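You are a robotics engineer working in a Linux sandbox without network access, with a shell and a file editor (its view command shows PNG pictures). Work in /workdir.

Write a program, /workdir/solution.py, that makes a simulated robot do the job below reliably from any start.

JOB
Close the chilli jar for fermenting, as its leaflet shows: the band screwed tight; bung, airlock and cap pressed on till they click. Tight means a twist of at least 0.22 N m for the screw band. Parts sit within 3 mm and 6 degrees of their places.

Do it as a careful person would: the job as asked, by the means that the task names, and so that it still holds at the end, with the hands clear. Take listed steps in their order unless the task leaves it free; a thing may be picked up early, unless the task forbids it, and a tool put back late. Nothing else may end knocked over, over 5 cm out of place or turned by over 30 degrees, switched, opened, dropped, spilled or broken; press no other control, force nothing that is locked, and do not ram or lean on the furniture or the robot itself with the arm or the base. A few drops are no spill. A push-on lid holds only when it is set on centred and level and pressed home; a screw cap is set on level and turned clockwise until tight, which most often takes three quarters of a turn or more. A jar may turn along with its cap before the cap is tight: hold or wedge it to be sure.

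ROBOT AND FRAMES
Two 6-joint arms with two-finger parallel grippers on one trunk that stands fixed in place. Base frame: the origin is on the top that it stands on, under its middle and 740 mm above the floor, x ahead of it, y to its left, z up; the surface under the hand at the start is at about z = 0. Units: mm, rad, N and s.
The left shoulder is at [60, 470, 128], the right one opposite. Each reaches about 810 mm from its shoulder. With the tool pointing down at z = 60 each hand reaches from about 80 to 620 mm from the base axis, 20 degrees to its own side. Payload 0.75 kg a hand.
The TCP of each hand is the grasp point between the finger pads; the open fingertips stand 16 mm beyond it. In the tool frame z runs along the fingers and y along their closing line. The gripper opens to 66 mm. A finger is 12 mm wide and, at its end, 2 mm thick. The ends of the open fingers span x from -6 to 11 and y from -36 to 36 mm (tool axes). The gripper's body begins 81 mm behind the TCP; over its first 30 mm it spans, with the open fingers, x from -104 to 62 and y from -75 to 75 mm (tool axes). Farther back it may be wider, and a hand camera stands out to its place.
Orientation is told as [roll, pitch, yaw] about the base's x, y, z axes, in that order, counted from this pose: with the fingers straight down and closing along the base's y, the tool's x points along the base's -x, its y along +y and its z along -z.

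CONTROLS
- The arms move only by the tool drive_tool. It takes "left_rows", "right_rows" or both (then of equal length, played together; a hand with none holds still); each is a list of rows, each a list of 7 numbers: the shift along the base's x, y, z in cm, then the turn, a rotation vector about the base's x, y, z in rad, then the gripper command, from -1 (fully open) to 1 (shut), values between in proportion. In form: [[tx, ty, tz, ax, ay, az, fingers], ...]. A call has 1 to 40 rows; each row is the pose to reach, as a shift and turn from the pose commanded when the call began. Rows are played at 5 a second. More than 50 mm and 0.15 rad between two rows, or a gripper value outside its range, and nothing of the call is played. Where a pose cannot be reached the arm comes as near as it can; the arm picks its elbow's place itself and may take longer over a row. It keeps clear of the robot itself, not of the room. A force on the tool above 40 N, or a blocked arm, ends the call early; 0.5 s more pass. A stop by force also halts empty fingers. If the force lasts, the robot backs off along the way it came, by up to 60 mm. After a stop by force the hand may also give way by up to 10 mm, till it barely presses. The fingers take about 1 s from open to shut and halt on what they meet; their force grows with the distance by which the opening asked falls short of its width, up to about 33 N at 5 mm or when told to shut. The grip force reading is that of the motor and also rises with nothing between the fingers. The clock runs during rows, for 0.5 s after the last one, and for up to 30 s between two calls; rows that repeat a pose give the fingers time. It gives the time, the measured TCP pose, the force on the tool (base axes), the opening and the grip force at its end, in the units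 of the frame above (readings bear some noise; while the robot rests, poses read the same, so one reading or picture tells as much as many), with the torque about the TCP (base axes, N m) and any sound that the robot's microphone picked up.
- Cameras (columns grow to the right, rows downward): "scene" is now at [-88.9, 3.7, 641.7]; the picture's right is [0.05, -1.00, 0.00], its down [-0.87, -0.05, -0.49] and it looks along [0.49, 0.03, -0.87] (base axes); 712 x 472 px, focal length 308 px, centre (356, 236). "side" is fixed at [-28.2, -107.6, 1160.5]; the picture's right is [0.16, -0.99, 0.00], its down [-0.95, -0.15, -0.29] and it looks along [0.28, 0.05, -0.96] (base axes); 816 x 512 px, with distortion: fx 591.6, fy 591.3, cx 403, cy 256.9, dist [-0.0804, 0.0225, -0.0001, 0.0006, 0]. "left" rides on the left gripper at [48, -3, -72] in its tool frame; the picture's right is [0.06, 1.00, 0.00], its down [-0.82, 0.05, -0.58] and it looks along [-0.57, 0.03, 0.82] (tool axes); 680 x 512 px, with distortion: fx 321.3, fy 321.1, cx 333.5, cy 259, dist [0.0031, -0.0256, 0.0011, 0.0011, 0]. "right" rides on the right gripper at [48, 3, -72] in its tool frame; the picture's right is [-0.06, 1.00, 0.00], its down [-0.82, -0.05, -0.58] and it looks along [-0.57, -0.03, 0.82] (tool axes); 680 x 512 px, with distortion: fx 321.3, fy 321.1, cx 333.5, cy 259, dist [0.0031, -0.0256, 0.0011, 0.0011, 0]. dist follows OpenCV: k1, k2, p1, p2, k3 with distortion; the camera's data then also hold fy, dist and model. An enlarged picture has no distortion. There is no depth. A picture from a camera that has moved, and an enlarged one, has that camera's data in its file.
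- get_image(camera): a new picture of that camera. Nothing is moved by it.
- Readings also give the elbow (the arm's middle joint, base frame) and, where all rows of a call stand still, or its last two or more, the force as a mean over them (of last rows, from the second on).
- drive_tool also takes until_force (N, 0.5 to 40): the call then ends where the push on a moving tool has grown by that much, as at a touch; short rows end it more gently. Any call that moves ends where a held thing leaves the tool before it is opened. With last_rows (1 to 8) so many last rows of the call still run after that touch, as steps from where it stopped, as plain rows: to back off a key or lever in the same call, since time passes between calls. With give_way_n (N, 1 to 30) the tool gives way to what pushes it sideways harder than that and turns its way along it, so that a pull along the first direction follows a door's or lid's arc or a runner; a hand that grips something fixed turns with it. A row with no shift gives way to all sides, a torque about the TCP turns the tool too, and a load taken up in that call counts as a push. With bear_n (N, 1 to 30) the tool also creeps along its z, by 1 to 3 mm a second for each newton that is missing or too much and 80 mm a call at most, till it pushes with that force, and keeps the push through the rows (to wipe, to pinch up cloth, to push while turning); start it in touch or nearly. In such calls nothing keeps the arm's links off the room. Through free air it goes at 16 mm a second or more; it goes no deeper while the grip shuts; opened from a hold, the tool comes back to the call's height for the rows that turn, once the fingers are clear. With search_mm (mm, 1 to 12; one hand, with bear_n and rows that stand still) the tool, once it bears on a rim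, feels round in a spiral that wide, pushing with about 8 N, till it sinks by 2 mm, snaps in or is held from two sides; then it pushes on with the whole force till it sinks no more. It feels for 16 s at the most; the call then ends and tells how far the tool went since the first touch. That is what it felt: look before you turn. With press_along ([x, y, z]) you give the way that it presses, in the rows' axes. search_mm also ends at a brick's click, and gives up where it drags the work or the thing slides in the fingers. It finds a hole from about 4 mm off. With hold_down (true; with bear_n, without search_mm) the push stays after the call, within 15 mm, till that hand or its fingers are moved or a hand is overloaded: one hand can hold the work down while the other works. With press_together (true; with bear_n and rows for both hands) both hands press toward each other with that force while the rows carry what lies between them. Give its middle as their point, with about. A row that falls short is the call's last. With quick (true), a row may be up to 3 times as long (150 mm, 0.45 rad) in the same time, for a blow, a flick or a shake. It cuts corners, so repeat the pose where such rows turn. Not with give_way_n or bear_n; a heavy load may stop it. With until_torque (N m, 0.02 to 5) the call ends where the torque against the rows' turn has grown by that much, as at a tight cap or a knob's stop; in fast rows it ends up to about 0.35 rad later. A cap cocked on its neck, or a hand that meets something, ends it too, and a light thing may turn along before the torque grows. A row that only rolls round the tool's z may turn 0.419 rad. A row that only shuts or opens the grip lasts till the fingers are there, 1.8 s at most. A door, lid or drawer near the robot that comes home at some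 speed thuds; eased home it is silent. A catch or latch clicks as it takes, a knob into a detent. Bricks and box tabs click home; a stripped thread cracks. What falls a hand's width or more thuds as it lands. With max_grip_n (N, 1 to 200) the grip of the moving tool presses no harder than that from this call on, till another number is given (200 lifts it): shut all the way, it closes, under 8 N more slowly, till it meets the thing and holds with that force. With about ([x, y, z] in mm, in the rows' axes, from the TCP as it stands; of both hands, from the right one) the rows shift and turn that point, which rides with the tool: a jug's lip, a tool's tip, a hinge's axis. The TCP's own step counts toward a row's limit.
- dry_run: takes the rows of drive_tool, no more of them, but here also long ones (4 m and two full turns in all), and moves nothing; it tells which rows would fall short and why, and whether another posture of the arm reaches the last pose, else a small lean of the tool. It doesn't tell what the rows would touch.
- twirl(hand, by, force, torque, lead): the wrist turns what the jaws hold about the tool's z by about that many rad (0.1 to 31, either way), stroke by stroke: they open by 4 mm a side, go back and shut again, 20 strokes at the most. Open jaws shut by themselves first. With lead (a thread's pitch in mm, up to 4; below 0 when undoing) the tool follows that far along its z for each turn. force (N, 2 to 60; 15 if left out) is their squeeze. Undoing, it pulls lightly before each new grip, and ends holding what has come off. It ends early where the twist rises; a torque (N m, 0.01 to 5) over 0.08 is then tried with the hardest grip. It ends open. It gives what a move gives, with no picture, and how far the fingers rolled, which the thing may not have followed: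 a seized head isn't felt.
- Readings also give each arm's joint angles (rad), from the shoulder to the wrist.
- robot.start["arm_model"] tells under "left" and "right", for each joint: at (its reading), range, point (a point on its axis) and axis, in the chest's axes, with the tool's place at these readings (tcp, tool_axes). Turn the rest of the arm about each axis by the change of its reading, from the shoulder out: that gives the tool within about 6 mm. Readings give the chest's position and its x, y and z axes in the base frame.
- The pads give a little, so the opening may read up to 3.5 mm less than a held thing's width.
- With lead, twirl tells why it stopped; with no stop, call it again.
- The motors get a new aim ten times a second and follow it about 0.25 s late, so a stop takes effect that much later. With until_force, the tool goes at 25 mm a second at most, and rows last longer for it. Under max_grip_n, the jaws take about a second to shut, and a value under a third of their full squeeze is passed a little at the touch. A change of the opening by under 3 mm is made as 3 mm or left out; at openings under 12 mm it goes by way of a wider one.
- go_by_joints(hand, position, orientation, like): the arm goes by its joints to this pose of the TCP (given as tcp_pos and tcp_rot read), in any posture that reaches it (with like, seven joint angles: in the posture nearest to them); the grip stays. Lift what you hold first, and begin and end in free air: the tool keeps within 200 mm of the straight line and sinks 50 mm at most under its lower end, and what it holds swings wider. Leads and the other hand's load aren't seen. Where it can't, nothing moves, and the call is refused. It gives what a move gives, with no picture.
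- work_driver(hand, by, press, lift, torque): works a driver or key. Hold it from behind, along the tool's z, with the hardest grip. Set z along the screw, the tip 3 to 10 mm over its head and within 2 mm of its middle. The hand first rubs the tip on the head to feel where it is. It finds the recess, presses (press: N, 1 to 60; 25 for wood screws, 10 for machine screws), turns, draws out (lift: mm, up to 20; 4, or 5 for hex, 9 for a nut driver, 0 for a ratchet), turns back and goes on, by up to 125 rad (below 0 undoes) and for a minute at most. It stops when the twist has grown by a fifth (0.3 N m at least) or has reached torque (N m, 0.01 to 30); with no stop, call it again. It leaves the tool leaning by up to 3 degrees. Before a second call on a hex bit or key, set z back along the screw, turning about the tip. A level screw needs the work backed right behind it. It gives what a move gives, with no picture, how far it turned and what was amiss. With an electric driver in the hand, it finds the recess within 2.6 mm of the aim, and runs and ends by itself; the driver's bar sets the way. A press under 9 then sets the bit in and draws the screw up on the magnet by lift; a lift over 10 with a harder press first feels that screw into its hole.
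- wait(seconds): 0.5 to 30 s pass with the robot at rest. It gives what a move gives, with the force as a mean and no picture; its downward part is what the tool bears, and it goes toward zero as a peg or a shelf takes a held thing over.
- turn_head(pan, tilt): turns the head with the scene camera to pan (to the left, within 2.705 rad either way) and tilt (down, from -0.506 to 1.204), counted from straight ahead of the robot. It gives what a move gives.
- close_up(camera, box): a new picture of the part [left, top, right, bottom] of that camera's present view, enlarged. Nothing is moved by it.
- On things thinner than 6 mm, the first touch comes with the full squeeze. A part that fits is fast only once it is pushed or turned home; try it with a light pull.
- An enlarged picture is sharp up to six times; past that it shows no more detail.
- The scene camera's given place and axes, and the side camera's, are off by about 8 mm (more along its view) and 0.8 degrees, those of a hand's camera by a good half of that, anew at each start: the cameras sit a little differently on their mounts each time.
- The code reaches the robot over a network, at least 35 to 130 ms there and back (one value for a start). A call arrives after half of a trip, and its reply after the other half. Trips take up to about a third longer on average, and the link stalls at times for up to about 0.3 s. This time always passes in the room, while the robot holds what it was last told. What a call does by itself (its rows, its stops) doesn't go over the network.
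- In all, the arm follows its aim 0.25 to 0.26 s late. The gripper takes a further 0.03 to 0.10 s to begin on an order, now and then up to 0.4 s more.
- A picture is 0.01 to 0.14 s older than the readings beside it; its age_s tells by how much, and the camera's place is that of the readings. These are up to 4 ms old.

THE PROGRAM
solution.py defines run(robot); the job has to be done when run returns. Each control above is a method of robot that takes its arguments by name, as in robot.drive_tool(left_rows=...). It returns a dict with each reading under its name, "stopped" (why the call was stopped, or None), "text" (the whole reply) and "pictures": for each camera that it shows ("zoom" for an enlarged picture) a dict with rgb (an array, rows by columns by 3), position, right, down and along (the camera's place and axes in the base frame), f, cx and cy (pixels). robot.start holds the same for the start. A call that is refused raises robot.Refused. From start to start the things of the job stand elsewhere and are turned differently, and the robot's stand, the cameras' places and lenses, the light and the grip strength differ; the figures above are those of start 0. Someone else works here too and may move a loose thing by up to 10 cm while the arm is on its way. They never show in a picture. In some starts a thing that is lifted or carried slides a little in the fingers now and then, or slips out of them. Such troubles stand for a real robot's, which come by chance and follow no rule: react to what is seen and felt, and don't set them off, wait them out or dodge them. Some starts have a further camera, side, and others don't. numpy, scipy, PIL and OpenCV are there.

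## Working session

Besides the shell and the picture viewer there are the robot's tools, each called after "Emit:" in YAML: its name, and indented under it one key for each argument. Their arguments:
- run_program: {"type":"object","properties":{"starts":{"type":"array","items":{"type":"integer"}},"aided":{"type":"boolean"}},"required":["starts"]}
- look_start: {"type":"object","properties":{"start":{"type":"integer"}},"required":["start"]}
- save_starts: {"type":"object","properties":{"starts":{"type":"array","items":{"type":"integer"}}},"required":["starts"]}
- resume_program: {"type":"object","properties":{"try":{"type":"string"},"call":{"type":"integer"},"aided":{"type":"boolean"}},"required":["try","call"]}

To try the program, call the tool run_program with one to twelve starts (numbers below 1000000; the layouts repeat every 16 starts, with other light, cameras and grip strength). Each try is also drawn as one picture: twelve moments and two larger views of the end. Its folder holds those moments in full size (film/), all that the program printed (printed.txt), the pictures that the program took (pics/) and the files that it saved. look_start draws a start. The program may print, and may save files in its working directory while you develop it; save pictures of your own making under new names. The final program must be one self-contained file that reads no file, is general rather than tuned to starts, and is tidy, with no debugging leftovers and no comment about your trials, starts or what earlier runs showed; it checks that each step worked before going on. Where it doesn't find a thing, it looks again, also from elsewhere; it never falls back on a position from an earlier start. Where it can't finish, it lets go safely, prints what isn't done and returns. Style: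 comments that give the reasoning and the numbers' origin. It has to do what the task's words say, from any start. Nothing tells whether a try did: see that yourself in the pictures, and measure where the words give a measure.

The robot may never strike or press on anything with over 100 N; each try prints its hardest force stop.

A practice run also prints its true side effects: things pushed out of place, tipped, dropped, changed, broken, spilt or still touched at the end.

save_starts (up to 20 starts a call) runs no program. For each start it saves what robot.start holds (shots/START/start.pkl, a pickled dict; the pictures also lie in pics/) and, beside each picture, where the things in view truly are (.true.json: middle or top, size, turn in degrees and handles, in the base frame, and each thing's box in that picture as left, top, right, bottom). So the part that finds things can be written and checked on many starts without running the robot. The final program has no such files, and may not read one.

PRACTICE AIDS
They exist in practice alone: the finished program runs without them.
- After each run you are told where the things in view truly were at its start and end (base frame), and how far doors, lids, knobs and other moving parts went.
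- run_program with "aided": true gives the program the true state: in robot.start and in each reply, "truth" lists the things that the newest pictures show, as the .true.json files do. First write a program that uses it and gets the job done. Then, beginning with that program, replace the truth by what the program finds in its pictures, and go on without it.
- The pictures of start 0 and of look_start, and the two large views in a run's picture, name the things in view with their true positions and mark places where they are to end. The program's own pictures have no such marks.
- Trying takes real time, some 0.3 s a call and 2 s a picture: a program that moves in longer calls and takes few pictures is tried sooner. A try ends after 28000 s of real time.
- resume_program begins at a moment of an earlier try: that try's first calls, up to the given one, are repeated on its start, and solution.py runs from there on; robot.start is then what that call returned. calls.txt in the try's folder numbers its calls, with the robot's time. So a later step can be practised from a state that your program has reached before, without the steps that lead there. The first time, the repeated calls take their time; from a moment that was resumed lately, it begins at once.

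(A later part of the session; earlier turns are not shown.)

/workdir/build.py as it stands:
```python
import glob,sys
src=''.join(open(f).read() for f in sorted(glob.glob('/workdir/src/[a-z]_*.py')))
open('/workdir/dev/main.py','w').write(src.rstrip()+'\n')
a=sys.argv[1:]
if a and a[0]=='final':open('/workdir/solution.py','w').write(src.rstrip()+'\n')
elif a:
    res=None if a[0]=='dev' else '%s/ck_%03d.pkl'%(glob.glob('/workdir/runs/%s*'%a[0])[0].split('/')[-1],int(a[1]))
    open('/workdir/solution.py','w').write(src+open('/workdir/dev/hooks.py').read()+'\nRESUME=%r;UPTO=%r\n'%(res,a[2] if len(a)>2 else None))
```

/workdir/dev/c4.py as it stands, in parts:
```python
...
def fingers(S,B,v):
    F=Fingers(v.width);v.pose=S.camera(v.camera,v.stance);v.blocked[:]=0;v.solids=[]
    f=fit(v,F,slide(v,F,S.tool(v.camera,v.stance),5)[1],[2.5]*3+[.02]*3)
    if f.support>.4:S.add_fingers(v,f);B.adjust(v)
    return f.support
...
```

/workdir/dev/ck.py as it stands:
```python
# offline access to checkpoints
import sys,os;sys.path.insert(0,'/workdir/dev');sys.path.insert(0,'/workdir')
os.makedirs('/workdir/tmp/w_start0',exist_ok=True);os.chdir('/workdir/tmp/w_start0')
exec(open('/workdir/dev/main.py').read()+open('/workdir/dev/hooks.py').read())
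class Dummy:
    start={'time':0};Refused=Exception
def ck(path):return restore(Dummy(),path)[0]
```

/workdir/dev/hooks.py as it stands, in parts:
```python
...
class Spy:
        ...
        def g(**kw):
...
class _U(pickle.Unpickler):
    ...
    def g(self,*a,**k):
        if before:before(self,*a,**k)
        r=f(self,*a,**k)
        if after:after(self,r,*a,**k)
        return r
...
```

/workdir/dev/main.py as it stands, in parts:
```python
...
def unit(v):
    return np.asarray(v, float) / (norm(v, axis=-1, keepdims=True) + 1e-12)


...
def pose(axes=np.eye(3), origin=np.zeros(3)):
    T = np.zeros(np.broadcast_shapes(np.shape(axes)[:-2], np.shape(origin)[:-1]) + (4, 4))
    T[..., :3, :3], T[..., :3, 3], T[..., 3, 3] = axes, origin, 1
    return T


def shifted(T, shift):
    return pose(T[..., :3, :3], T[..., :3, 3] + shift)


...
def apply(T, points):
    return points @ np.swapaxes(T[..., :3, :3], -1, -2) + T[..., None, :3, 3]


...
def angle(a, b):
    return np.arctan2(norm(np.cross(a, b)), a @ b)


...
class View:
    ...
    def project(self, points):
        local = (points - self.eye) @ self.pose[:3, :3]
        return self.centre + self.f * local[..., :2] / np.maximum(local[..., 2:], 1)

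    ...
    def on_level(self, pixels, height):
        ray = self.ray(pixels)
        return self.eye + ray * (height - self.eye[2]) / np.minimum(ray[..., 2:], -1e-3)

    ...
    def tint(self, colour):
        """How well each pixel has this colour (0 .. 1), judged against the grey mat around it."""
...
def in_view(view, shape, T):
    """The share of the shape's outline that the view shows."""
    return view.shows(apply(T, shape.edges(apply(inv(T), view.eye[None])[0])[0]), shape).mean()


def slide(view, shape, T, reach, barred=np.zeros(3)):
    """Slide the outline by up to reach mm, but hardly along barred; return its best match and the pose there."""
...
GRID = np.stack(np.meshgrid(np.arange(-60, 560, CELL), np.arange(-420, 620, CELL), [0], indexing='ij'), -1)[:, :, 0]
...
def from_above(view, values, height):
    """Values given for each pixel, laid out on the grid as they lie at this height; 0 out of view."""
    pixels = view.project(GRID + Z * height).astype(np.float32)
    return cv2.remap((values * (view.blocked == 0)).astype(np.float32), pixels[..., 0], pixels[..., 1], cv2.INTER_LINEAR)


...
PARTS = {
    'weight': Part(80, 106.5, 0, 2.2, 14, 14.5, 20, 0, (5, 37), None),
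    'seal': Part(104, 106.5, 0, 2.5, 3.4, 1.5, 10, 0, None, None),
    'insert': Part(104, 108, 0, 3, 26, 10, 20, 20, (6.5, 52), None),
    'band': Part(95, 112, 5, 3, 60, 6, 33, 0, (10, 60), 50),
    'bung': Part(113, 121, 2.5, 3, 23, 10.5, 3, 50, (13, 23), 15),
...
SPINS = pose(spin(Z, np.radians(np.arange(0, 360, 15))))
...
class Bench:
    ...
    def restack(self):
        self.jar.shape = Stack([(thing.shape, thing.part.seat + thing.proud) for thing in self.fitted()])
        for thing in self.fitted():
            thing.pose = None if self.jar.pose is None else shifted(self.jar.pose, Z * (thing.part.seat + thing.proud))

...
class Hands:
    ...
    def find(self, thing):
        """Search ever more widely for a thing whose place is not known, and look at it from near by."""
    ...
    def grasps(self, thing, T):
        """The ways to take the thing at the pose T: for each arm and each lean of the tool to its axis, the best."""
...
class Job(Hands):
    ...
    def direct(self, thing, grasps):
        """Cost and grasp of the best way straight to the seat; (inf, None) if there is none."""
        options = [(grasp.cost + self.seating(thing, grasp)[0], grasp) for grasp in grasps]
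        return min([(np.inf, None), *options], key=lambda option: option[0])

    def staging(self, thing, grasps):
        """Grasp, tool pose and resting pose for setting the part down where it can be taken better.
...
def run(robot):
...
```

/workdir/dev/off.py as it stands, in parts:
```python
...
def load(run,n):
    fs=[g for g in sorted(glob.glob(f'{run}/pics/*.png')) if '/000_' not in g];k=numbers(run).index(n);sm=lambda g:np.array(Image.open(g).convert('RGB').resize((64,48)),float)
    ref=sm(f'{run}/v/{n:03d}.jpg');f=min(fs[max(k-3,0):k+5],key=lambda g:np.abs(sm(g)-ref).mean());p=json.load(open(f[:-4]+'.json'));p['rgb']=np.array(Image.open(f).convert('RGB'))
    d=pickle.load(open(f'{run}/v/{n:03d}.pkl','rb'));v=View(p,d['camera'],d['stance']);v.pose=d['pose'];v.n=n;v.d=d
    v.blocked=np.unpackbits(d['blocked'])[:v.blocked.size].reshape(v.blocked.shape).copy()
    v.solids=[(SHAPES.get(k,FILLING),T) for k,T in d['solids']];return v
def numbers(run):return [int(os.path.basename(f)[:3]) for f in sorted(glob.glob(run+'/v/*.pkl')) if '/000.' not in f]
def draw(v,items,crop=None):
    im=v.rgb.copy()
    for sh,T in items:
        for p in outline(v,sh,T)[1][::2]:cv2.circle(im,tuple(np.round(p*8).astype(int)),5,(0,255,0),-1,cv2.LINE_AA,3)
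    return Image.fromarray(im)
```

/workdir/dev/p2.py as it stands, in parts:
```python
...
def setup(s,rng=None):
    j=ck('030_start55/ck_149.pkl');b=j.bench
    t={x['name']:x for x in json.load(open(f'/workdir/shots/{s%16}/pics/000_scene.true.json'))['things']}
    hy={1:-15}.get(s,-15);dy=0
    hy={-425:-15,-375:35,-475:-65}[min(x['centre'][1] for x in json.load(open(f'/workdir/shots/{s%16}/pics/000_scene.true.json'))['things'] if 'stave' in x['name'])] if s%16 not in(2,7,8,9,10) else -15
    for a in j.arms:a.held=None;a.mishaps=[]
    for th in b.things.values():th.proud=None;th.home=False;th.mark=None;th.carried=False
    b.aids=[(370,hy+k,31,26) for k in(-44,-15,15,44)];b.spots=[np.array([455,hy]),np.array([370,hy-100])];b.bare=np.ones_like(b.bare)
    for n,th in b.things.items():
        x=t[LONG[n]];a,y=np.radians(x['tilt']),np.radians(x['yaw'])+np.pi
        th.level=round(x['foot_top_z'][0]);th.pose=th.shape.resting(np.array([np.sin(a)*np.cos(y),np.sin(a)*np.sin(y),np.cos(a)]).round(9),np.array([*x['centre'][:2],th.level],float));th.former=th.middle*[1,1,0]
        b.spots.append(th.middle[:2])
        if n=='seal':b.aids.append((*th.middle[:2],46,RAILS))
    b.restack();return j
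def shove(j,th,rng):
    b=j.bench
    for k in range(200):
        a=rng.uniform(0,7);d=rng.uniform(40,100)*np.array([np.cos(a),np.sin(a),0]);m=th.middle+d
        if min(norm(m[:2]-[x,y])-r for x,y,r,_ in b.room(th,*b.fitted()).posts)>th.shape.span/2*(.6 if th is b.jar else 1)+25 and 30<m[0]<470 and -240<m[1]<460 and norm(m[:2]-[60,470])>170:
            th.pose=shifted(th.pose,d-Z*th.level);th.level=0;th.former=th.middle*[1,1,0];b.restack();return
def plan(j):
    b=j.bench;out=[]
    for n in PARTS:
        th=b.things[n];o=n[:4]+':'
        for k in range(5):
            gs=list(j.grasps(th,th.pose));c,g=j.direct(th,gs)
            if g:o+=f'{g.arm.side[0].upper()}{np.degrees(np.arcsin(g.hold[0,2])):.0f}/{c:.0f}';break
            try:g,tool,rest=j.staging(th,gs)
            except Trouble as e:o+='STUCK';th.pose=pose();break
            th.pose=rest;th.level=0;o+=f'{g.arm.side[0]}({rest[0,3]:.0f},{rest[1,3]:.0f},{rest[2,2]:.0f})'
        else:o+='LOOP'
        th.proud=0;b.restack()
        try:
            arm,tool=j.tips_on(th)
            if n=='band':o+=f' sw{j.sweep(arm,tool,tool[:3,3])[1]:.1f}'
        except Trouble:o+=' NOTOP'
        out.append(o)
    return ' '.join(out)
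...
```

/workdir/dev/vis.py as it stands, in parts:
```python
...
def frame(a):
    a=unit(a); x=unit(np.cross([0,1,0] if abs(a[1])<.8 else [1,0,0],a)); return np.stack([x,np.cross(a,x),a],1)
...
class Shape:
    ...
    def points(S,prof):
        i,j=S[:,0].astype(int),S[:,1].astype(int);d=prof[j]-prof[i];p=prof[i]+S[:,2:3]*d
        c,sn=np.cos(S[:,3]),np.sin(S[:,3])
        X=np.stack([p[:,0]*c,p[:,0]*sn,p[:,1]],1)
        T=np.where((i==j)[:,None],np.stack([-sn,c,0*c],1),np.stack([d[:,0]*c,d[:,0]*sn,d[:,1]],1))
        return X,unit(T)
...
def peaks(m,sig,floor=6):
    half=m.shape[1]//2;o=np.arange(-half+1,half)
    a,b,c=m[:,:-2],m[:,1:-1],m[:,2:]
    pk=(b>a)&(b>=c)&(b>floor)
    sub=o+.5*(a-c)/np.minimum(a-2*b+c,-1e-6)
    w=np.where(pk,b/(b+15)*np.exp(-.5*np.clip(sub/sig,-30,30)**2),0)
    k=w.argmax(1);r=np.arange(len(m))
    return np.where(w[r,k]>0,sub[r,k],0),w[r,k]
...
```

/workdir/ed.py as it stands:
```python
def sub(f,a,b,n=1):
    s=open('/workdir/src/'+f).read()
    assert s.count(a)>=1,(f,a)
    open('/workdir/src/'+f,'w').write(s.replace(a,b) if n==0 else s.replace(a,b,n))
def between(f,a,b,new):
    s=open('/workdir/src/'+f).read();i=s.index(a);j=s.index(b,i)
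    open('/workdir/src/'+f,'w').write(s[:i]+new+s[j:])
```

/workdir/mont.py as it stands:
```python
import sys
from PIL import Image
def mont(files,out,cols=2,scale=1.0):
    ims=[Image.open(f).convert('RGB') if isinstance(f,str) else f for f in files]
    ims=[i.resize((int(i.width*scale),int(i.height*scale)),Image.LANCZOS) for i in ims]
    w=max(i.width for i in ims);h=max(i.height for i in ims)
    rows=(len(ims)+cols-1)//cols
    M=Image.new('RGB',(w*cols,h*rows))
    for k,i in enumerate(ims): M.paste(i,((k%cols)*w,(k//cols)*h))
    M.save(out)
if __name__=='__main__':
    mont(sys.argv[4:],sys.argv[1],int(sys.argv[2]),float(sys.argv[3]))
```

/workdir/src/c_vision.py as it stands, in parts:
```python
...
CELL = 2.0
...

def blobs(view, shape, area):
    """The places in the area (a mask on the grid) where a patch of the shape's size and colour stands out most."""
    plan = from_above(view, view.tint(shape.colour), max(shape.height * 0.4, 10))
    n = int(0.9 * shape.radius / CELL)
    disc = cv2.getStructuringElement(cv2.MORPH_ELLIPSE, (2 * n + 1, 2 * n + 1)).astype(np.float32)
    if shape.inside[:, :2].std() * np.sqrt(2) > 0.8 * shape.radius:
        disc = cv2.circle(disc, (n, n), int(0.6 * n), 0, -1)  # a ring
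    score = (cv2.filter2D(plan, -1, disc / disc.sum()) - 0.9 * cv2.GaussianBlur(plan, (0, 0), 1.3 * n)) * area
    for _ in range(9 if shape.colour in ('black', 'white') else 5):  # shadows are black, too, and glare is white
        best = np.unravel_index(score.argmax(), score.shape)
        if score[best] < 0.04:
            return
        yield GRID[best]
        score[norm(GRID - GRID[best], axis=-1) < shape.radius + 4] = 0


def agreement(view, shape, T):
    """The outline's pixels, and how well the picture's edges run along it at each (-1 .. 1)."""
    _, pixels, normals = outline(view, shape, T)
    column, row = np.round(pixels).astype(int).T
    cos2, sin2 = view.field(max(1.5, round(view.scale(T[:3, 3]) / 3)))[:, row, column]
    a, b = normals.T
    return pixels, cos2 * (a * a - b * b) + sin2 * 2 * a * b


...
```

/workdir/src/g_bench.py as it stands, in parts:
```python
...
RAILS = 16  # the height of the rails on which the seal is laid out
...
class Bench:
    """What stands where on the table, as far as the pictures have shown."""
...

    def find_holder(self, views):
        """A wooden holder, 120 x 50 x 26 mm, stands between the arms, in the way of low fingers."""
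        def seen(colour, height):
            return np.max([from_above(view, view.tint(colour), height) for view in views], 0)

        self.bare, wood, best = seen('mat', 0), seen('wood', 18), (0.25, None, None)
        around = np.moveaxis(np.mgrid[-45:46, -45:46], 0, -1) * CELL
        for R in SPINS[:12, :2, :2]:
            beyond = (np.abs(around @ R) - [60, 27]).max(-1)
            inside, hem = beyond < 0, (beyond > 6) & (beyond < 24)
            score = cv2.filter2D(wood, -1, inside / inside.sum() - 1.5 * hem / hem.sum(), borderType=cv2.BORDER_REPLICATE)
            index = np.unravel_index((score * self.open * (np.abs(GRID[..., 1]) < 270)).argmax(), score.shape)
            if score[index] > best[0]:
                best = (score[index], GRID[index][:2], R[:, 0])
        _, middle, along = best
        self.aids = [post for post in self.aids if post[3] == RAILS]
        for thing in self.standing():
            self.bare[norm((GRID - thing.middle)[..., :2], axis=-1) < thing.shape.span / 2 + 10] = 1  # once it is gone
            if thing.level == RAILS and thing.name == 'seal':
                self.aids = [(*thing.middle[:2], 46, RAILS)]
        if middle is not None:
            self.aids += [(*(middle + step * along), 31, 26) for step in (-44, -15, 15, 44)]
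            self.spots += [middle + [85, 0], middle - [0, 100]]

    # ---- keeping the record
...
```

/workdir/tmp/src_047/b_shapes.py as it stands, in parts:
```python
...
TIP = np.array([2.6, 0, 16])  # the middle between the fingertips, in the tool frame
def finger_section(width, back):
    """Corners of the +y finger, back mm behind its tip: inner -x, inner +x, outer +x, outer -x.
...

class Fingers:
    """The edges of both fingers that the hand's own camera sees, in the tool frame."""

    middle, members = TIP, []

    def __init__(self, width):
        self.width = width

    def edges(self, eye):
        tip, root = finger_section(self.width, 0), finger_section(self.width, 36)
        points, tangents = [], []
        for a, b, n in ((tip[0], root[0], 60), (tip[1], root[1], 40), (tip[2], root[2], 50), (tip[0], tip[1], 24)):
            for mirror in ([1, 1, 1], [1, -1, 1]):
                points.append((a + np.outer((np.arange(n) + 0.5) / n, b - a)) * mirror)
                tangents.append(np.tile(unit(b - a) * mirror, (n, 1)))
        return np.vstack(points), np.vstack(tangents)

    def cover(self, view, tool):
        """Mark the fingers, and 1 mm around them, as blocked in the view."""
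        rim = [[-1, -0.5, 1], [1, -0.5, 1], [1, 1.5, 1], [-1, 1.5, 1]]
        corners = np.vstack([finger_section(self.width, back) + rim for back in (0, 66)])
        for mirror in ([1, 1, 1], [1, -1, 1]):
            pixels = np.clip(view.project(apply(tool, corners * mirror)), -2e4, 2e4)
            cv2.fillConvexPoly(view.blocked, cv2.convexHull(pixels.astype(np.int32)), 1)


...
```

```bash
cd /workdir && cat > tmp/e.py <<'EOF'
from ed import *
between('b_shapes.py','class Fingers:','    def cover(self','''def along_lines(lines):
    """Points and tangents along straight edges, each given by its ends and its number of points."""
    return (np.vstack([a + np.outer((np.arange(n) + 0.5) / n, b - a) for a, b, n in lines]),
            np.vstack([np.tile(unit(b - a), (n, 1)) for a, b, n in lines]))


class Holder:
    """The top face of the wooden holder that stands between the arms, in the way of low fingers."""

    corners = np.array([[60.0, 25, 26], [-60, 25, 26], [-60, -25, 26], [60, -25, 26]])
    middle, members = corners.mean(0), []

    def edges(self, eye):
        return along_lines(list(zip(self.corners, np.roll(self.corners, -1, 0), (40, 30, 40, 30))))


class Fingers:
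    """The edges of both fingers that the hand's own camera sees, in the tool frame."""

    middle, members = TIP, []

    def __init__(self, width):
        self.width = width

    def edges(self, eye):
        tip, root = finger_section(self.width, 0), finger_section(self.width, 36)
        lines = (tip[0], root[0], 60), (tip[1], root[1], 40), (tip[2], root[2], 50), (tip[0], tip[1], 24)
        return along_lines([(a * mirror, b * mirror, n) for a, b, n in lines for mirror in ([1, 1, 1], [1, -1, 1])])

''')
EOF
PYTHONPATH=. python3 tmp/e.py && python3 build.py && cat > dev/i7.py <<'EOF'
import os;os.environ['OMP_NUM_THREADS']='1'
from off import *
from multiprocessing import Pool
cv2.setNumThreads(1)
def work(run):
    ns=numbers(run);cam={n:pickle.load(open(f'{run}/v/{n:03d}.pkl','rb'))['camera'] for n in ns[:45]}
    sets=[];cur=[]
    for n in ns[:45]:
        if cam[n]=='scene' and (not cur or n==cur[-1]+1):cur.append(n)
        else:cur=[n] if cam[n]=='scene' else []
        if len(cur)==6:sets.append(cur);cur=[]
    s=int(run.split('start')[1]);hy={6:35,11:-65}.get(s%16,-15);out=[]
    for st in sets[:1]+sets[2:3]:
        views=[load(run,n) for n in st]
        wood=np.max([from_above(v,v.tint('wood'),18) for v in views],0)
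        opn=(norm(GRID,axis=-1)>60)&(np.abs(GRID[...,1])<270)
        n=20;disc=cv2.getStructuringElement(cv2.MORPH_ELLIPSE,(2*n+1,2*n+1)).astype(np.float32)
        score=(cv2.GaussianBlur(wood,(0,0),8)-cv2.GaussianBlur(wood,(0,0),30))*opn;res=[]
        for k in range(3):
            best=np.unravel_index(score.argmax(),score.shape);spot=GRID[best];sc=score[best];score[norm(GRID-spot,axis=-1)<70]=0
            c=[(*slide(v,Holder(),shifted(S,spot),50),v) for v in views for S in SPINS[:12] if in_view(v,Holder(),shifted(S,spot))>.6]
            if c:
                m,T,v=max(c,key=lambda e:e[0]);res.append((round(float(sc),2),round(float(m),2),(T[:2,3]-[370,hy]).round().tolist(),round(np.degrees(np.arctan2(T[1,0],T[0,0])))))
        out.append(res)
    return os.path.basename(run),out
if __name__=='__main__':
    with Pool(2) as p:
        for name,out in p.imap(work,sorted(glob.glob('/workdir/runs/04[17]_*')+glob.glob('/workdir/runs/05[03]_*'))):
            for o in out[-1:]:print(name,*o)
EOF
cd dev && time python3 i7.py
```

```text
041_start76 (0.67, 0.63, [-34.0, -7.0], 90) (0.29, 0.63, [8.0, -17.0], 90)
041_start77 (0.51, 0.57, [20.0, -1.0], 0) (0.19, 0.8, [-9.0, -7.0], 90)
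041_start78 (0.64, 0.65, [-32.0, -4.0], 90) (0.26, 0.16, [-138.0, -178.0], 0)
041_start79 (0.65, 0.66, [-46.0, 2.0], 90) (0.46, 0.39, [-253.0, 273.0], 105) (0.15, 0.29, [-16.0, -39.0], 90)
041_start80 (0.63, 0.66, [13.0, -1.0], 90) (0.49, 0.6, [8.0, -15.0], 90) (0.46, 0.37, [-223.0, 330.0], 60)
041_start81 (0.66, 0.65, [-12.0, -4.0], 90) (0.53, 0.65, [-2.0, -15.0], 90) (0.12, 0.35, [-77.0, 215.0], 30)
041_start83 (0.66, 0.65, [4.0, -4.0], 90) (0.37, 0.64, [5.0, -14.0], 90) (0.13, 0.26, [-253.0, 7.0], 0)
041_start85 (0.67, 0.6, [-8.0, 3.0], 90) (0.51, 0.41, [-253.0, 322.0], 90) (0.3, 0.61, [-8.0, -6.0], 90)
041_start87 (0.62, 0.55, [35.0, -11.0], 0) (0.17, 0.6, [-3.0, -10.0], 90) (0.11, 0.35, [-140.0, -111.0], 105)
041_start88 (0.66, 0.53, [-33.0, 8.0], 90) (0.5, 0.5, [-193.0, 219.0], 90) (0.18, 0.39, [-13.0, -24.0], 90)
041_start89 (0.67, 0.67, [-22.0, 2.0], 90) (0.37, 0.71, [-16.0, -6.0], 90) (0.09, 0.49, [38.0, 244.0], 15)
041_start90 (0.68, 0.83, [-9.0, -1.0], 90) (0.4, 0.73, [-3.0, -11.0], 90) (0.03, 0.37, [26.0, 308.0], 15)
047_start100 (0.66, 0.4, [-186.0, 289.0], 60) (0.65, 0.64, [2.0, 6.0], 90) (0.56, 0.65, [-1.0, -5.0], 90)
047_start101 (0.65, 0.71, [-14.0, 17.0], 90) (0.61, 0.49, [21.0, 6.0], 0) (0.52, 0.41, [-264.0, 329.0], 90)
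047_start103 (0.65, 0.63, [-15.0, 1.0], 90) (0.54, 0.66, [-6.0, -10.0], 90) (0.15, 0.35, [-140.0, 113.0], 90)
047_start104 (0.66, 0.63, [24.0, 4.0], 90) (0.6, 0.55, [-172.0, 218.0], 90) (0.43, 0.64, [20.0, -10.0], 90)
047_start92 (0.56, 0.65, [-53.0, 7.0], 90) (0.47, 0.36, [-49.0, -38.0], 0) (0.25, 0.39, [139.0, -220.0], 90)
047_start93 (0.67, 0.63, [-15.0, 8.0], 90) (0.32, 0.66, [-8.0, -4.0], 90) (0.24, 0.26, [166.0, -259.0], 60)
047_start94 (0.69, 0.64, [-36.0, 2.0], 90) (0.17, 0.63, [13.0, -6.0], 90) (0.11, 0.28, [-19.0, 231.0], 30)
047_start95 (0.64, 0.63, [-7.0, 18.0], 90) (0.6, 0.47, [2.0, 3.0], 90) (0.13, 0.36, [-254.0, 299.0], 105)
047_start96 (0.65, 0.75, [-12.0, -1.0], 90) (0.61, 0.35, [-237.0, 317.0], 60) (0.6, 0.65, [-1.0, -17.0], 90)
047_start97 (0.62, 0.62, [6.0, 21.0], 90) (0.48, 0.42, [5.0, 9.0], 90) (0.24, 0.28, [-116.0, -38.0], 30)
047_start98 (0.66, 0.66, [7.0, -8.0], 90) (0.35, 0.63, [9.0, -18.0], 90) (0.18, 0.48, [150.0, -258.0], 90)
047_start99 (0.66, 0.8, [-15.0, 8.0], 90) (0.5, 0.67, [-3.0, -3.0], 90)
050_start100 (0.65, 0.39, [-186.0, 290.0], 60) (0.65, 0.63, [-1.0, 6.0], 90) (0.56, 0.66, [-1.0, -5.0], 90)
050_start105 (0.65, 0.58, [24.0, -20.0], 0) (0.57, 0.63, [1.0, -25.0], 90) (0.11, 0.31, [64.0, 232.0], 15)
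050_start106 (0.68, 0.67, [-41.0, 6.0], 90) (0.27, 0.63, [-5.0, -6.0], 90)
050_start107 (0.6, 0.61, [-16.0, 35.0], 0) (0.27, 0.34, [-4.0, -19.0], 90) (0.21, 0.17, [-72.0, -198.0], 60)
050_start108 (0.65, 0.72, [-12.0, -6.0], 90) (0.55, 0.64, [-2.0, -14.0], 90)
050_start109 (0.67, 0.68, [-50.0, -1.0], 90) (0.15, 0.3, [210.0, -288.0], 60) (0.09, 0.33, [-218.0, 210.0], 135)
050_start110 (0.66, 0.64, [-14.0, 8.0], 90) (0.51, 0.66, [-10.0, -11.0], 90) (0.13, 0.56, [141.0, 202.0], 90)
050_start111 (0.64, 0.65, [-14.0, -7.0], 90) (0.57, 0.39, [-255.0, 267.0], 105) (0.35, 0.65, [-14.0, -16.0], 90)
050_start112 (0.67, 0.65, [-11.0, -1.0], 90) (0.46, 0.6, [-1.0, -14.0], 90) (0.44, 0.35, [-242.0, 328.0], 60)
050_start113 (0.66, 0.65, [-13.0, 0.0], 90) (0.38, 0.62, [-11.0, -12.0], 90) (0.15, 0.43, [131.0, 96.0], 0)
050_start114 (0.63, 0.75, [-51.0, 10.0], 90) (0.27, 0.28, [-62.0, 309.0], 75) (0.19, 0.31, [-46.0, -36.0], 0)
050_start115 (0.64, 0.64, [18.0, 5.0], 90) (0.59, 0.66, [14.0, -8.0], 90) (0.09, 0.33, [-50.0, 224.0], 45)
053_start116 (0.64, 0.64, [-1.0, 4.0], 90) (0.63, 0.38, [-186.0, 287.0], 60) (0.51, 0.66, [2.0, -7.0], 90)
053_start117 (0.64, 0.61, [-4.0, 4.0], 90) (0.52, 0.41, [-270.0, 318.0], 105) (0.25, 0.63, [3.0, -8.0], 90)
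053_start118 (0.65, 0.55, [-6.0, -8.0], 90) (0.34, 0.37, [-72.0, 240.0], 120) (0.3, 0.47, [-11.0, -7.0], 90)
053_start119 (0.64, 0.64, [-1.0, 3.0], 90) (0.4, 0.65, [6.0, -9.0], 90) (0.12, 0.34, [-117.0, -89.0], 165)
053_start120 (0.66, 0.63, [-5.0, 6.0], 90) (0.57, 0.58, [-196.0, 214.0], 90) (0.34, 0.5, [-14.0, -7.0], 90)
053_start121 (0.66, 0.65, [-45.0, 9.0], 90) (0.36, 0.65, [-1.0, -2.0], 90) (0.13, 0.35, [8.0, 240.0], 30)
053_start122 (0.64, 0.6, [22.0, -0.0], 0) (0.14, 0.71, [-9.0, -5.0], 90)
053_start123 (0.61, 0.53, [21.0, -42.0], 0) (0.37, 0.39, [-25.0, 39.0], 0) (0.13, 0.33, [72.0, 161.0], 0)
053_start124 (0.65, 0.62, [-3.0, 8.0], 90) (0.41, 0.47, [26.0, 8.0], 0) (0.08, 0.32, [-177.0, 198.0], 135)
053_start125 (0.65, 0.62, [-3.0, 0.0], 90) (0.37, 0.45, [-3.0, 1.0], 90) (0.15, 0.34, [-230.0, 205.0], 105)
053_start126 (0.68, 0.72, [-41.0, 4.0], 90)
053_start127 (0.59, 0.45, [-8.0, -2.0], 90) (0.23, 0.41, [142.0, -242.0], 90) (0.21, 0.29, [-68.0, -120.0], 150)
real	0m49.600s
user	1m29.660s
sys	0m3.151s
```

```bash
cd /workdir/dev && python3 - <<'EOF'
s=open('i7.py').read()
a=s.index("        n=20;disc");b=s.index("        out.append(res)")
s=s[:a]+'''        plan=cv2.GaussianBlur(wood,(0,0),10)*opn;res=[]
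        for k in range(3):
            best=np.unravel_index(plan.argmax(),plan.shape);spot=GRID[best];sc=plan[best];plan[norm(GRID-spot,axis=-1)<90]=0
            c=[]
            for v in views:
                for S in SPINS[:12]:
                    T=shifted(S,spot)
                    if in_view(v,Holder(),T)>.6:
                        m,T=slide(v,Holder(),T,50)
                        c.append((m,v.on_level(v.project(apply(T,Holder.middle[None])[0]),26),S[:3,0]))
            if c and sc>.2:
                m,P,d=max(c,key=lambda e:e[0]);res.append((round(float(sc),2),round(float(m),2),(P[:2]-[370,hy]).round().tolist(),round(np.degrees(np.arctan2(d[1],d[0])))))
'''+s[b:]
open('i7.py','w').write(s)
EOF
time python3 i7.py
```

```text
041_start76 (0.92, 0.63, [6.0, -7.0], 90) (0.22, 0.42, [39.0, 7.0], 0)
041_start77 (0.55, 0.62, [-4.0, 4.0], 90)
041_start78 (0.9, 0.66, [-43.0, -4.0], 90) (0.53, 0.17, [0.0, -248.0], 90)
041_start79 (0.88, 0.66, [-58.0, 4.0], 90) (0.52, 0.39, [-251.0, 275.0], 105)
041_start80 (0.88, 0.65, [18.0, -1.0], 90) (0.52, 0.37, [-223.0, 330.0], 60) (0.51, 0.54, [41.0, 6.0], 0)
041_start81 (0.9, 0.64, [-11.0, -5.0], 90) (0.39, 0.41, [26.0, 30.0], 0)
041_start83 (0.9, 0.64, [6.0, -4.0], 90) (0.3, 0.39, [35.0, 10.0], 0)
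041_start85 (0.82, 0.6, [-56.0, 4.0], 90) (0.58, 0.41, [-251.0, 324.0], 90) (0.3, 0.47, [-7.0, 4.0], 90)
041_start87 (0.72, 0.56, [49.0, -42.0], 0)
041_start88 (0.88, 0.55, [-45.0, 10.0], 90) (0.59, 0.49, [-192.0, 219.0], 90) (0.21, 0.23, [-100.0, -80.0], 105)
041_start89 (0.86, 0.67, [-20.0, 2.0], 90) (0.31, 0.39, [-20.0, 11.0], 90)
041_start90 (0.93, 0.81, [-8.0, -1.0], 90) (0.27, 0.44, [-8.0, 17.0], 90)
047_start100 (0.93, 0.62, [0.0, 7.0], 90) (0.74, 0.4, [-182.0, 293.0], 60) (0.31, 0.32, [-26.0, 43.0], 0)
047_start101 (0.95, 0.48, [-13.0, 17.0], 90) (0.59, 0.41, [-261.0, 333.0], 90) (0.3, 0.32, [22.0, 51.0], 0)
047_start103 (0.91, 0.62, [-14.0, 1.0], 90) (0.28, 0.34, [23.0, 35.0], 0)
047_start104 (0.93, 0.62, [28.0, 4.0], 90) (0.69, 0.55, [-172.0, 218.0], 90) (0.31, 0.33, [-4.0, 41.0], 0)
047_start92 (0.92, 0.74, [-79.0, 4.0], 90) (0.59, 0.37, [-142.0, -72.0], 15) (0.37, 0.39, [118.0, -211.0], 90)
047_start93 (0.87, 0.63, [-14.0, 8.0], 90) (0.3, 0.26, [154.0, -254.0], 60) (0.26, 0.34, [23.0, 42.0], 0)
047_start94 (0.86, 0.64, [-48.0, 3.0], 90)
047_start95 (0.95, 0.48, [2.0, 4.0], 90) (0.35, 0.32, [-31.0, 54.0], 0) (0.27, 0.36, [-252.0, 304.0], 105)
047_start96 (0.94, 0.72, [-11.0, -2.0], 90) (0.67, 0.35, [-235.0, 320.0], 60) (0.36, 0.36, [25.0, 33.0], 0)
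047_start97 (0.91, 0.62, [11.0, 21.0], 90) (0.56, 0.41, [11.0, 23.0], 90) (0.31, 0.29, [-40.0, -30.0], 0)
047_start98 (0.87, 0.65, [9.0, -8.0], 90) (0.33, 0.42, [45.0, 4.0], 0) (0.28, 0.48, [131.0, -250.0], 90)
047_start99 (0.92, 0.79, [-15.0, 7.0], 90) (0.3, 0.35, [19.0, 42.0], 0)
050_start100 (0.94, 0.62, [6.0, 6.0], 90) (0.74, 0.39, [-182.0, 293.0], 60) (0.31, 0.32, [-26.0, 43.0], 0)
050_start105 (0.93, 0.64, [-1.0, -14.0], 90) (0.28, 0.35, [-19.0, 73.0], 0)
050_start106 (0.89, 0.65, [-51.0, 6.0], 90) (0.31, 0.43, [-52.0, 7.0], 90)
050_start107 (0.89, 0.53, [41.0, -44.0], 0) (0.32, 0.17, [-69.0, -200.0], 60) (0.27, 0.28, [131.0, -176.0], 90)
050_start108 (0.93, 0.65, [-12.0, -6.0], 90) (0.29, 0.34, [23.0, 28.0], 0)
050_start109 (0.83, 0.67, [-60.0, 0.0], 90) (0.27, 0.3, [220.0, -293.0], 60)
050_start110 (0.93, 0.62, [-12.0, 8.0], 90) (0.32, 0.31, [26.0, 42.0], 0)
050_start111 (0.82, 0.64, [-13.0, -7.0], 90) (0.64, 0.39, [-254.0, 268.0], 105) (0.29, 0.4, [25.0, 6.0], 0)
050_start112 (0.86, 0.63, [-8.0, -1.0], 90) (0.5, 0.35, [-242.0, 329.0], 60) (0.41, 0.55, [33.0, 6.0], 0)
050_start113 (0.81, 0.64, [-9.0, 1.0], 90) (0.42, 0.48, [-10.0, 1.0], 90)
050_start114 (0.86, 0.75, [-61.0, 10.0], 90) (0.3, 0.28, [-67.0, 305.0], 75) (0.25, 0.3, [-38.0, -37.0], 0)
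050_start115 (0.95, 0.62, [22.0, 5.0], 90) (0.28, 0.33, [55.0, 39.0], 0)
053_start116 (0.88, 0.62, [3.0, 4.0], 90) (0.71, 0.39, [-183.0, 290.0], 60) (0.36, 0.34, [-29.0, 41.0], 0)
053_start117 (0.78, 0.6, [-2.0, 4.0], 90) (0.58, 0.41, [-272.0, 314.0], 105) (0.27, 0.46, [-3.0, 5.0], 90)
053_start118 (0.83, 0.57, [-3.0, -8.0], 90) (0.44, 0.37, [-70.0, 241.0], 120) (0.31, 0.4, [20.0, -332.0], 0)
053_start119 (0.84, 0.63, [6.0, 3.0], 90) (0.33, 0.39, [39.0, 17.0], 0)
053_start120 (0.88, 0.63, [-4.0, 6.0], 90) (0.66, 0.58, [-196.0, 214.0], 90) (0.24, 0.32, [35.0, 40.0], 0)
053_start121 (0.87, 0.64, [-56.0, 9.0], 90) (0.27, 0.38, [-34.0, 45.0], 0)
053_start122 (0.73, 0.64, [-3.0, 5.0], 90)
053_start123 (0.92, 0.52, [32.0, -45.0], 0) (0.26, 0.38, [-33.0, 39.0], 0)
053_start124 (0.89, 0.48, [3.0, 8.0], 90) (0.26, 0.34, [36.0, 42.0], 0)
053_start125 (0.89, 0.62, [-5.0, 0.0], 90) (0.25, 0.35, [-31.0, 36.0], 0)
053_start126 (0.81, 0.73, [-52.0, 6.0], 90)
053_start127 (0.83, 0.49, [-58.0, 2.0], 90) (0.32, 0.41, [121.0, -233.0], 90) (0.29, 0.27, [-73.0, -118.0], 150)
real	0m45.154s
user	1m26.681s
sys	0m2.192s
```

```bash
cd /workdir/dev && cat > i8.py <<'EOF'
from off import *
ims=[]
for run,n in (('053_start127',56),('053_start127',58),('053_start121',None),('053_start126',None)):
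    run='/workdir/runs/'+run
    T=pose(SPINS[6,:3,:3],np.array([370,-15,0.]))
    for k in ([n] if n else numbers(run)[3:6]):
        v=load(run,k)
        if in_view(v,Holder(),T)>.9:
            m,S=slide(v,Holder(),T,50);print(run,k,m,S[:3,3],slide(v,Holder(),T,5)[0]);ims.append(draw(v,[(Holder(),T),(Holder(),S)]))
mont(ims[:4],'/workdir/tmp/a.png',2,0.8)
EOF
python3 i8.py; python3 -c "
import json
for x in json.load(open('/workdir/shots/15/pics/000_scene.true.json'))['things']:
    if 'holder' in x['name']:print(x)"
```

```text
/workdir/runs/053_start127 56 0.45646536 [366.06 -18.75  -2.33] 0.45646536
/workdir/runs/053_start127 58 0.4524147 [365.75 -18.29  -2.46] 0.4524147
/workdir/runs/053_start121 10 0.46595633 [376.36 -17.11   3.05] 0.4599053
/workdir/runs/053_start121 12 0.46042824 [373.41 -21.77   1.19] 0.43000895
/workdir/runs/053_start126 7 0.48485005 [330.5   -7.98 -19.38] 0.24691004
/workdir/runs/053_start126 9 0.45048282 [363.4  -16.61  -3.42] 0.4240082
```

View /workdir/tmp/a.png

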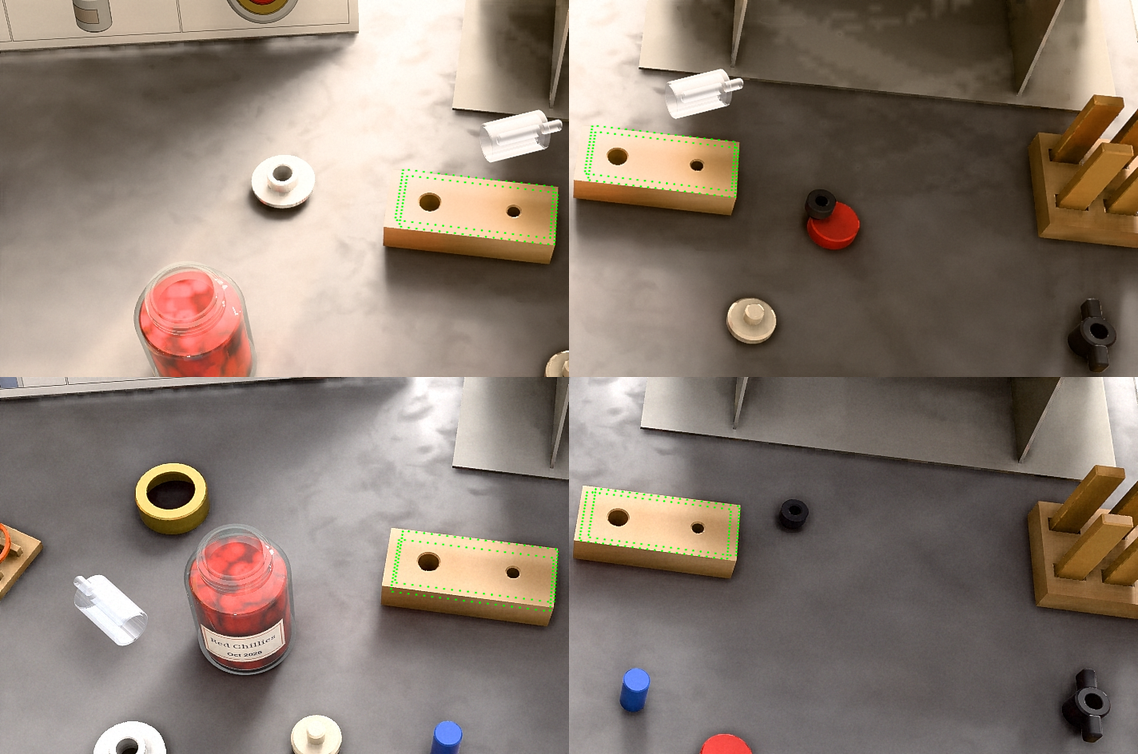

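```bash
cd /workdir/dev && cat > i8.py <<'EOF'
from off import *
V=[load('/workdir/runs/'+r,n) for r,n in (('053_start127',56),('053_start127',58),('053_start121',10),('053_start121',12),('053_start126',9))]
T=pose(SPINS[6,:3,:3],np.array([370,-15,0.]))
for a in (64,65,66):
  for b in (26,27,28,29,30):
    Holder.corners=np.array([[a,b,26],[-a,b,26],[-a,-b,26],[a,-b,26]],float)
    print(a,b,np.array([slide(v,Holder(),T,10)[0] for v in V]))
EOF
python3 i8.py
```

```text
64 26 [0.56 0.58 0.9  0.78 0.5 ]
64 27 [0.68 0.69 0.95 0.83 0.67]
64 28 [0.69 0.69 0.94 0.81 0.71]
64 29 [0.66 0.67 0.9  0.78 0.69]
64 30 [0.59 0.6  0.74 0.69 0.65]
65 26 [0.57 0.6  0.9  0.9  0.5 ]
65 27 [0.7  0.7  0.96 0.95 0.68]
65 28 [0.7  0.7  0.96 0.95 0.7 ]
65 29 [0.67 0.67 0.93 0.91 0.69]
65 30 [0.59 0.6  0.77 0.84 0.65]
66 26 [0.58 0.61 0.82 0.88 0.58]
66 27 [0.72 0.72 0.9  0.96 0.76]
66 28 [0.72 0.73 0.91 0.97 0.78]
66 29 [0.69 0.71 0.88 0.95 0.76]
66 30 [0.61 0.64 0.74 0.87 0.72]
```

```bash
cd /workdir && cat > tmp/e.py <<'EOF'
from ed import *
sub('b_shapes.py',"[[60.0, 25, 26], [-60, 25, 26], [-60, -25, 26], [60, -25, 26]]","[[65.0, 28, 26], [-65, 28, 26], [-65, -28, 26], [65, -28, 26]]")
between('c_vision.py','def blobs(view','    plan = from_above','''def peaks(score, count, least, apart):
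    """The places on the grid with the highest scores, this many mm apart."""
    for _ in range(count):
        best = np.unravel_index(score.argmax(), score.shape)
        if score[best] < least:
            return
        yield GRID[best]
        score = score * (norm(GRID - GRID[best], axis=-1) >= apart)


def blobs(view, shape, area):
    """The places in the area (a mask on the grid) where a patch of the shape's size and colour stands out most."""
''')
between('c_vision.py',"    for _ in range(9 if shape.colour","def agreement",'''    # Shadows are black, too, and glare is white, so more places are tried for those colours.
    return peaks(score, 9 if shape.colour in ('black', 'white') else 5, 0.04, shape.radius + 4)


''')
between('g_bench.py','    def find_holder','        self.aids = [post for post in self.aids if post[3] == RAILS]','''    def find_holder(self, views):
        """Note where the mat is bare, and the patch of wood between the arms whose edges fit the holder's best."""
        def seen(colour, height):
            return np.max([from_above(view, view.tint(colour), height) for view in views], 0)

        self.bare, holder, finds = seen('mat', 0), Holder(), [(0.25, None)]
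        wood = cv2.GaussianBlur(seen('wood', 18), (0, 0), 20 / CELL) * self.open * (np.abs(GRID[..., 1]) < 270)
        for spot, view, R in itertools.product(peaks(wood, 3, 0.3, 90), views, SPINS[:12, :3, :3]):
            if in_view(view, holder, pose(R, spot)) > 0.6:
                for reach in (50, 10):
                    match, T = slide(view, holder, pose(R, spot), reach)
                    spot = view.on_level(view.project(T[:3, 3] + holder.middle), holder.middle[2]) - holder.middle
                finds.append((match, pose(R, spot)))
        _, T = max(finds, key=lambda find: find[0])
''')
sub('g_bench.py','''        if middle is not None:
            self.aids += [(*(middle + step * along), 31, 26) for step in (-44, -15, 15, 44)]
            self.spots += [middle + [85, 0], middle - [0, 100]]
''','''        if T is not None:
            self.aids += [(*(T[:2, 3] + step * T[:2, 0]), 31, 26) for step in (-44, -15, 15, 44)]
            self.spots += [T[:2, 3] + [85, 0], T[:2, 3] - [0, 100]]
''')
EOF
PYTHONPATH=. python3 tmp/e.py && python3 build.py && cat > dev/i7.py <<'EOF'
import os;os.environ['OMP_NUM_THREADS']='1'
from off import *
from multiprocessing import Pool
cv2.setNumThreads(1)
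def work(run):
    ns=numbers(run);cam={n:pickle.load(open(f'{run}/v/{n:03d}.pkl','rb'))['camera'] for n in ns[:45]}
    sets=[];cur=[]
    for n in ns[:45]:
        if cam[n]=='scene' and (not cur or n==cur[-1]+1):cur.append(n)
        else:cur=[n] if cam[n]=='scene' else []
        if len(cur)==6:sets.append(cur);cur=[]
    s=int(run.split('start')[1]);hy={6:35,11:-65}.get(s%16,-15);out=[]
    for st in sets[:1]+sets[2:3]:
        views=[load(run,n) for n in st];B=Bench(None,[]);t=time.process_time();B.find_holder(views)
        P=np.array(B.aids);out.append(('%d %d a%d'%(*(P[:,:2].mean(0)-[370,hy]).round(),round(np.degrees(np.arctan2(*(P[-1,1::-1]-P[0,1::-1])))))) if len(P) else None)
    return os.path.basename(run)[9:],out,round(time.process_time()-t,1)
if __name__=='__main__':
    with Pool(2) as p:
        for o in p.imap(work,sorted(glob.glob('/workdir/runs/04[17]_*')+glob.glob('/workdir/runs/05[03]_*'))):print(*o,end=' | ')
EOF
cd dev && time python3 i7.py
```

```text
76 ['8 -12 a90'] 0.8 | 77 ['-4 0 a90'] 0.7 | 78 ['12 -8 a90'] 0.9 | 79 ['-5 -1 a90'] 0.9 | 80 ['21 -5 a90'] 1.0 | 81 ['-9 -9 a90'] 0.9 | 83 ['10 -9 a90'] 0.8 | 85 ['-8 0 a90'] 1.0 | 87 ['2 -5 a90'] 0.8 | 88 ['4 9 a90'] 0.9 | 89 ['-20 -2 a90'] 0.9 | 90 ['0 -5 a90'] 0.8 | 100 ['-2 1 a90'] 1.0 | 101 ['-4 7 a90'] 1.0 | 103 ['-12 -4 a90'] 0.8 | 104 ['12 -3 a90'] 1.0 | 92 ['-11 3 a90'] 1.0 | 93 ['-12 3 a90'] 0.8 | 94 ['4 -2 a90'] 0.8 | 95 ['-9 5 a90'] 0.8 | 96 ['-10 -5 a90'] 1.0 | 97 ['-3 10 a90'] 1.1 | 98 ['9 -11 a90'] 0.9 | 99 ['-5 2 a90'] 0.7 | 100 ['-4 1 a90'] 1.0 | 105 ['2 -19 a90'] 0.7 | 106 ['-5 0 a90'] 0.8 | 107 ['6 -3 a90'] 0.8 | 108 ['-11 -10 a90'] 0.7 | 109 ['-7 -5 a90'] 0.7 | 110 ['-9 2 a90'] 0.8 | 111 ['-11 -11 a90'] 0.9 | 112 ['-7 -6 a90'] 0.9 | 113 ['-10 -7 a90'] 0.7 | 114 ['-8 5 a90'] 0.8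 | 115 ['11 -2 a90'] 0.6 | 116 ['-4 3 a90', '0 -1 a90'] 1.0 | 117 ['-4 5 a90', '0 -1 a90'] 0.8 | 118 ['0 9 a90', '-6 -3 a90'] 1.1 | 119 ['9 -6 a90', '3 -1 a90'] 0.8 | 120 ['3 -10 a90', '-1 2 a90'] 0.9 | 121 ['7 2 a90', '-2 3 a90'] 0.8 | 122 ['4 -6 a90', '-1 0 a90'] 0.7 | 123 ['-5 -5 a90', '-4 -3 a90'] 0.6 | 124 ['3 7 a90', '0 2 a90'] 0.8 | 125 ['10 -4 a90', '-3 -5 a90'] 0.7 | 126 ['-6 3 a90', '1 1 a90'] 0.7 | 127 ['5 5 a90', '-4 2 a90'] 0.8 | 
real	0m48.703s
user	1m30.831s
sys	0m3.333s
```

```bash
cd /workdir && cat > dev/p3.py <<'EOF'
import os;os.environ['OMP_NUM_THREADS']='1'
exec(open('/workdir/dev/p2.py').read().split("def plan(j)")[0].replace("030_start55/ck_149.pkl","053_start124/"+sorted(f for f in os.listdir('/workdir/runs/053_start124') if f.startswith('ck_'))[0]))
from multiprocessing import Pool
def one(j,lean):
    b=j.bench;th=b.things['airlock'];th.part=PARTS['airlock']._replace(lean=lean);o='';p0,l0=th.pose,th.level
    for k in range(5):
        gs=list(j.grasps(th,th.pose));c,g=j.direct(th,gs)
        if g:o+=f'{g.arm.side[0].upper()}{np.degrees(angle(g.hold[:3,2],-Z)):.0f}/{c:.0f}';break
        try:g,tool,rest=j.staging(th,gs)
        except Trouble as e:o+='STUCK';break
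        th.pose=rest;th.level=0;o+=f'{g.arm.side[0]}({rest[0,3]:.0f},{rest[1,3]:.0f},{rest[2,2]:.0f})'
    else:o+='LOOP'
    th.pose,th.level=p0,l0;return o
def work(s):
    j=setup(s)
    if s>=16:
        rng=np.random.default_rng(s);shove(j,j.bench.jar if s%2 else j.bench.things['airlock'],rng)
    for n in ('weight','seal','insert','band','bung'):j.bench.things[n].proud=0
    j.bench.restack()
    return s,one(j,90),one(j,70)
with Pool(2) as p:
    for o in p.imap(work,range(int(sys.argv[1]),int(sys.argv[2]))):print(*o,end=' | ',flush=True)
EOF
time python3 dev/p3.py 0 80
```

```text
0 L60/7 L60/7 | 1 R60/8 R60/8 | 2 L40/8 L40/8 | 3 R70/8 R70/8 | 4 R90/9 R80/15 | 5 L90/8 l(263,177,0)L80/7 | 6 L100/13 R80/18 | 7 L60/7 L60/7 | 8 L70/7 L70/7 | 9 L100/13 l(142,-3,0)L80/7 | 10 L100/19 l(207,187,0)L50/8 | 11 R70/7 R70/7 | 12 L100/11 L80/12 | 13 R60/7 R60/7 | 14 L100/17 l(281,197,0)L80/7 | 15 L50/11 L50/11 | 16 L60/8 L60/8 | 17 R60/8 R60/8 | 18 L60/7 L60/7 | 19 R70/7 R70/7 | 20 R80/9 R80/9 | 21 L90/8 l(327,81,0)L80/7 | 22 L90/14 R80/18 | 23 L70/8 L70/8 | 24 L70/7 L70/7 | 25 L70/12 L70/12 | 26 L90/8 L80/11 | 27 R70/7 R70/7 | 28 L80/7 L80/7 | 29 R50/13 R50/13 | 30 L90/14 l(281,197,0)L80/7 | 31 L50/11 L50/11 | 32 L80/7 L80/7 | 33 R60/8 R60/8 | 34 L60/7 L60/7 | 35 R60/8 R60/8 | 36 r(298,71,0)L80/7 r(298,71,0)L80/7 | 37 L90/8 l(327,81,0)L80/7 | 38 L90/13 R80/23 | 39 L60/7 L60/7 | 40 L70/7 L70/7 | 41 L90/9 L80/9 | 42 L80/13 L80/13 | 43 R70/7 R70/7 | 44 L80/7 L80/7 | 45 R50/12 R50/12 | 46 L100/13 l(281,197,0)L80/7 | 47 L50/11 L50/11 | 48 L80/8 L80/8 | 49 R60/8 R60/8 | 50 L60/7 L60/7 | 51 R80/7 R80/7 | 52 r(298,71,0)L80/7 r(298,71,0)L80/7 | 53 L90/8 l(263,177,0)L80/7 | 54 L100/17 r(175,-32,0)L80/7 | 55 L50/8 L50/8 | 56 L80/8 L80/8 | 57 L90/9 L80/9 | 58 L80/7 L80/7 | 59 R70/7 R70/7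 | 60 L100/12 l(180,-33,0)L80/7 | 61 R70/7 R70/7 | 62 l(281,197,0)L80/7 l(281,197,0)L80/7 | 63 L50/11 L50/11 | 64 L70/7 L70/7 | 65 R60/8 R60/8 | 66 L60/7 L60/7 | 67 R70/8 R70/8 | 68 l(275,81,0)L60/7 l(275,81,0)L60/7 | 69 L90/8 l(263,177,0)L80/7 | 70 L100/20 l(175,-32,0)L80/7 | 71 L80/9 L80/9 | 72 L70/7 L70/7 | 73 L100/12 L80/12 | 74 L90/8 L80/11 | 75 R70/7 R70/7 | 76 L70/7 L70/7 | 77 R50/12 R50/12 | 78 L100/14 L80/18 | 79 L50/11 L50/11 | 
real	1m27.306s
user	2m46.059s
sys	0m0.520s
```

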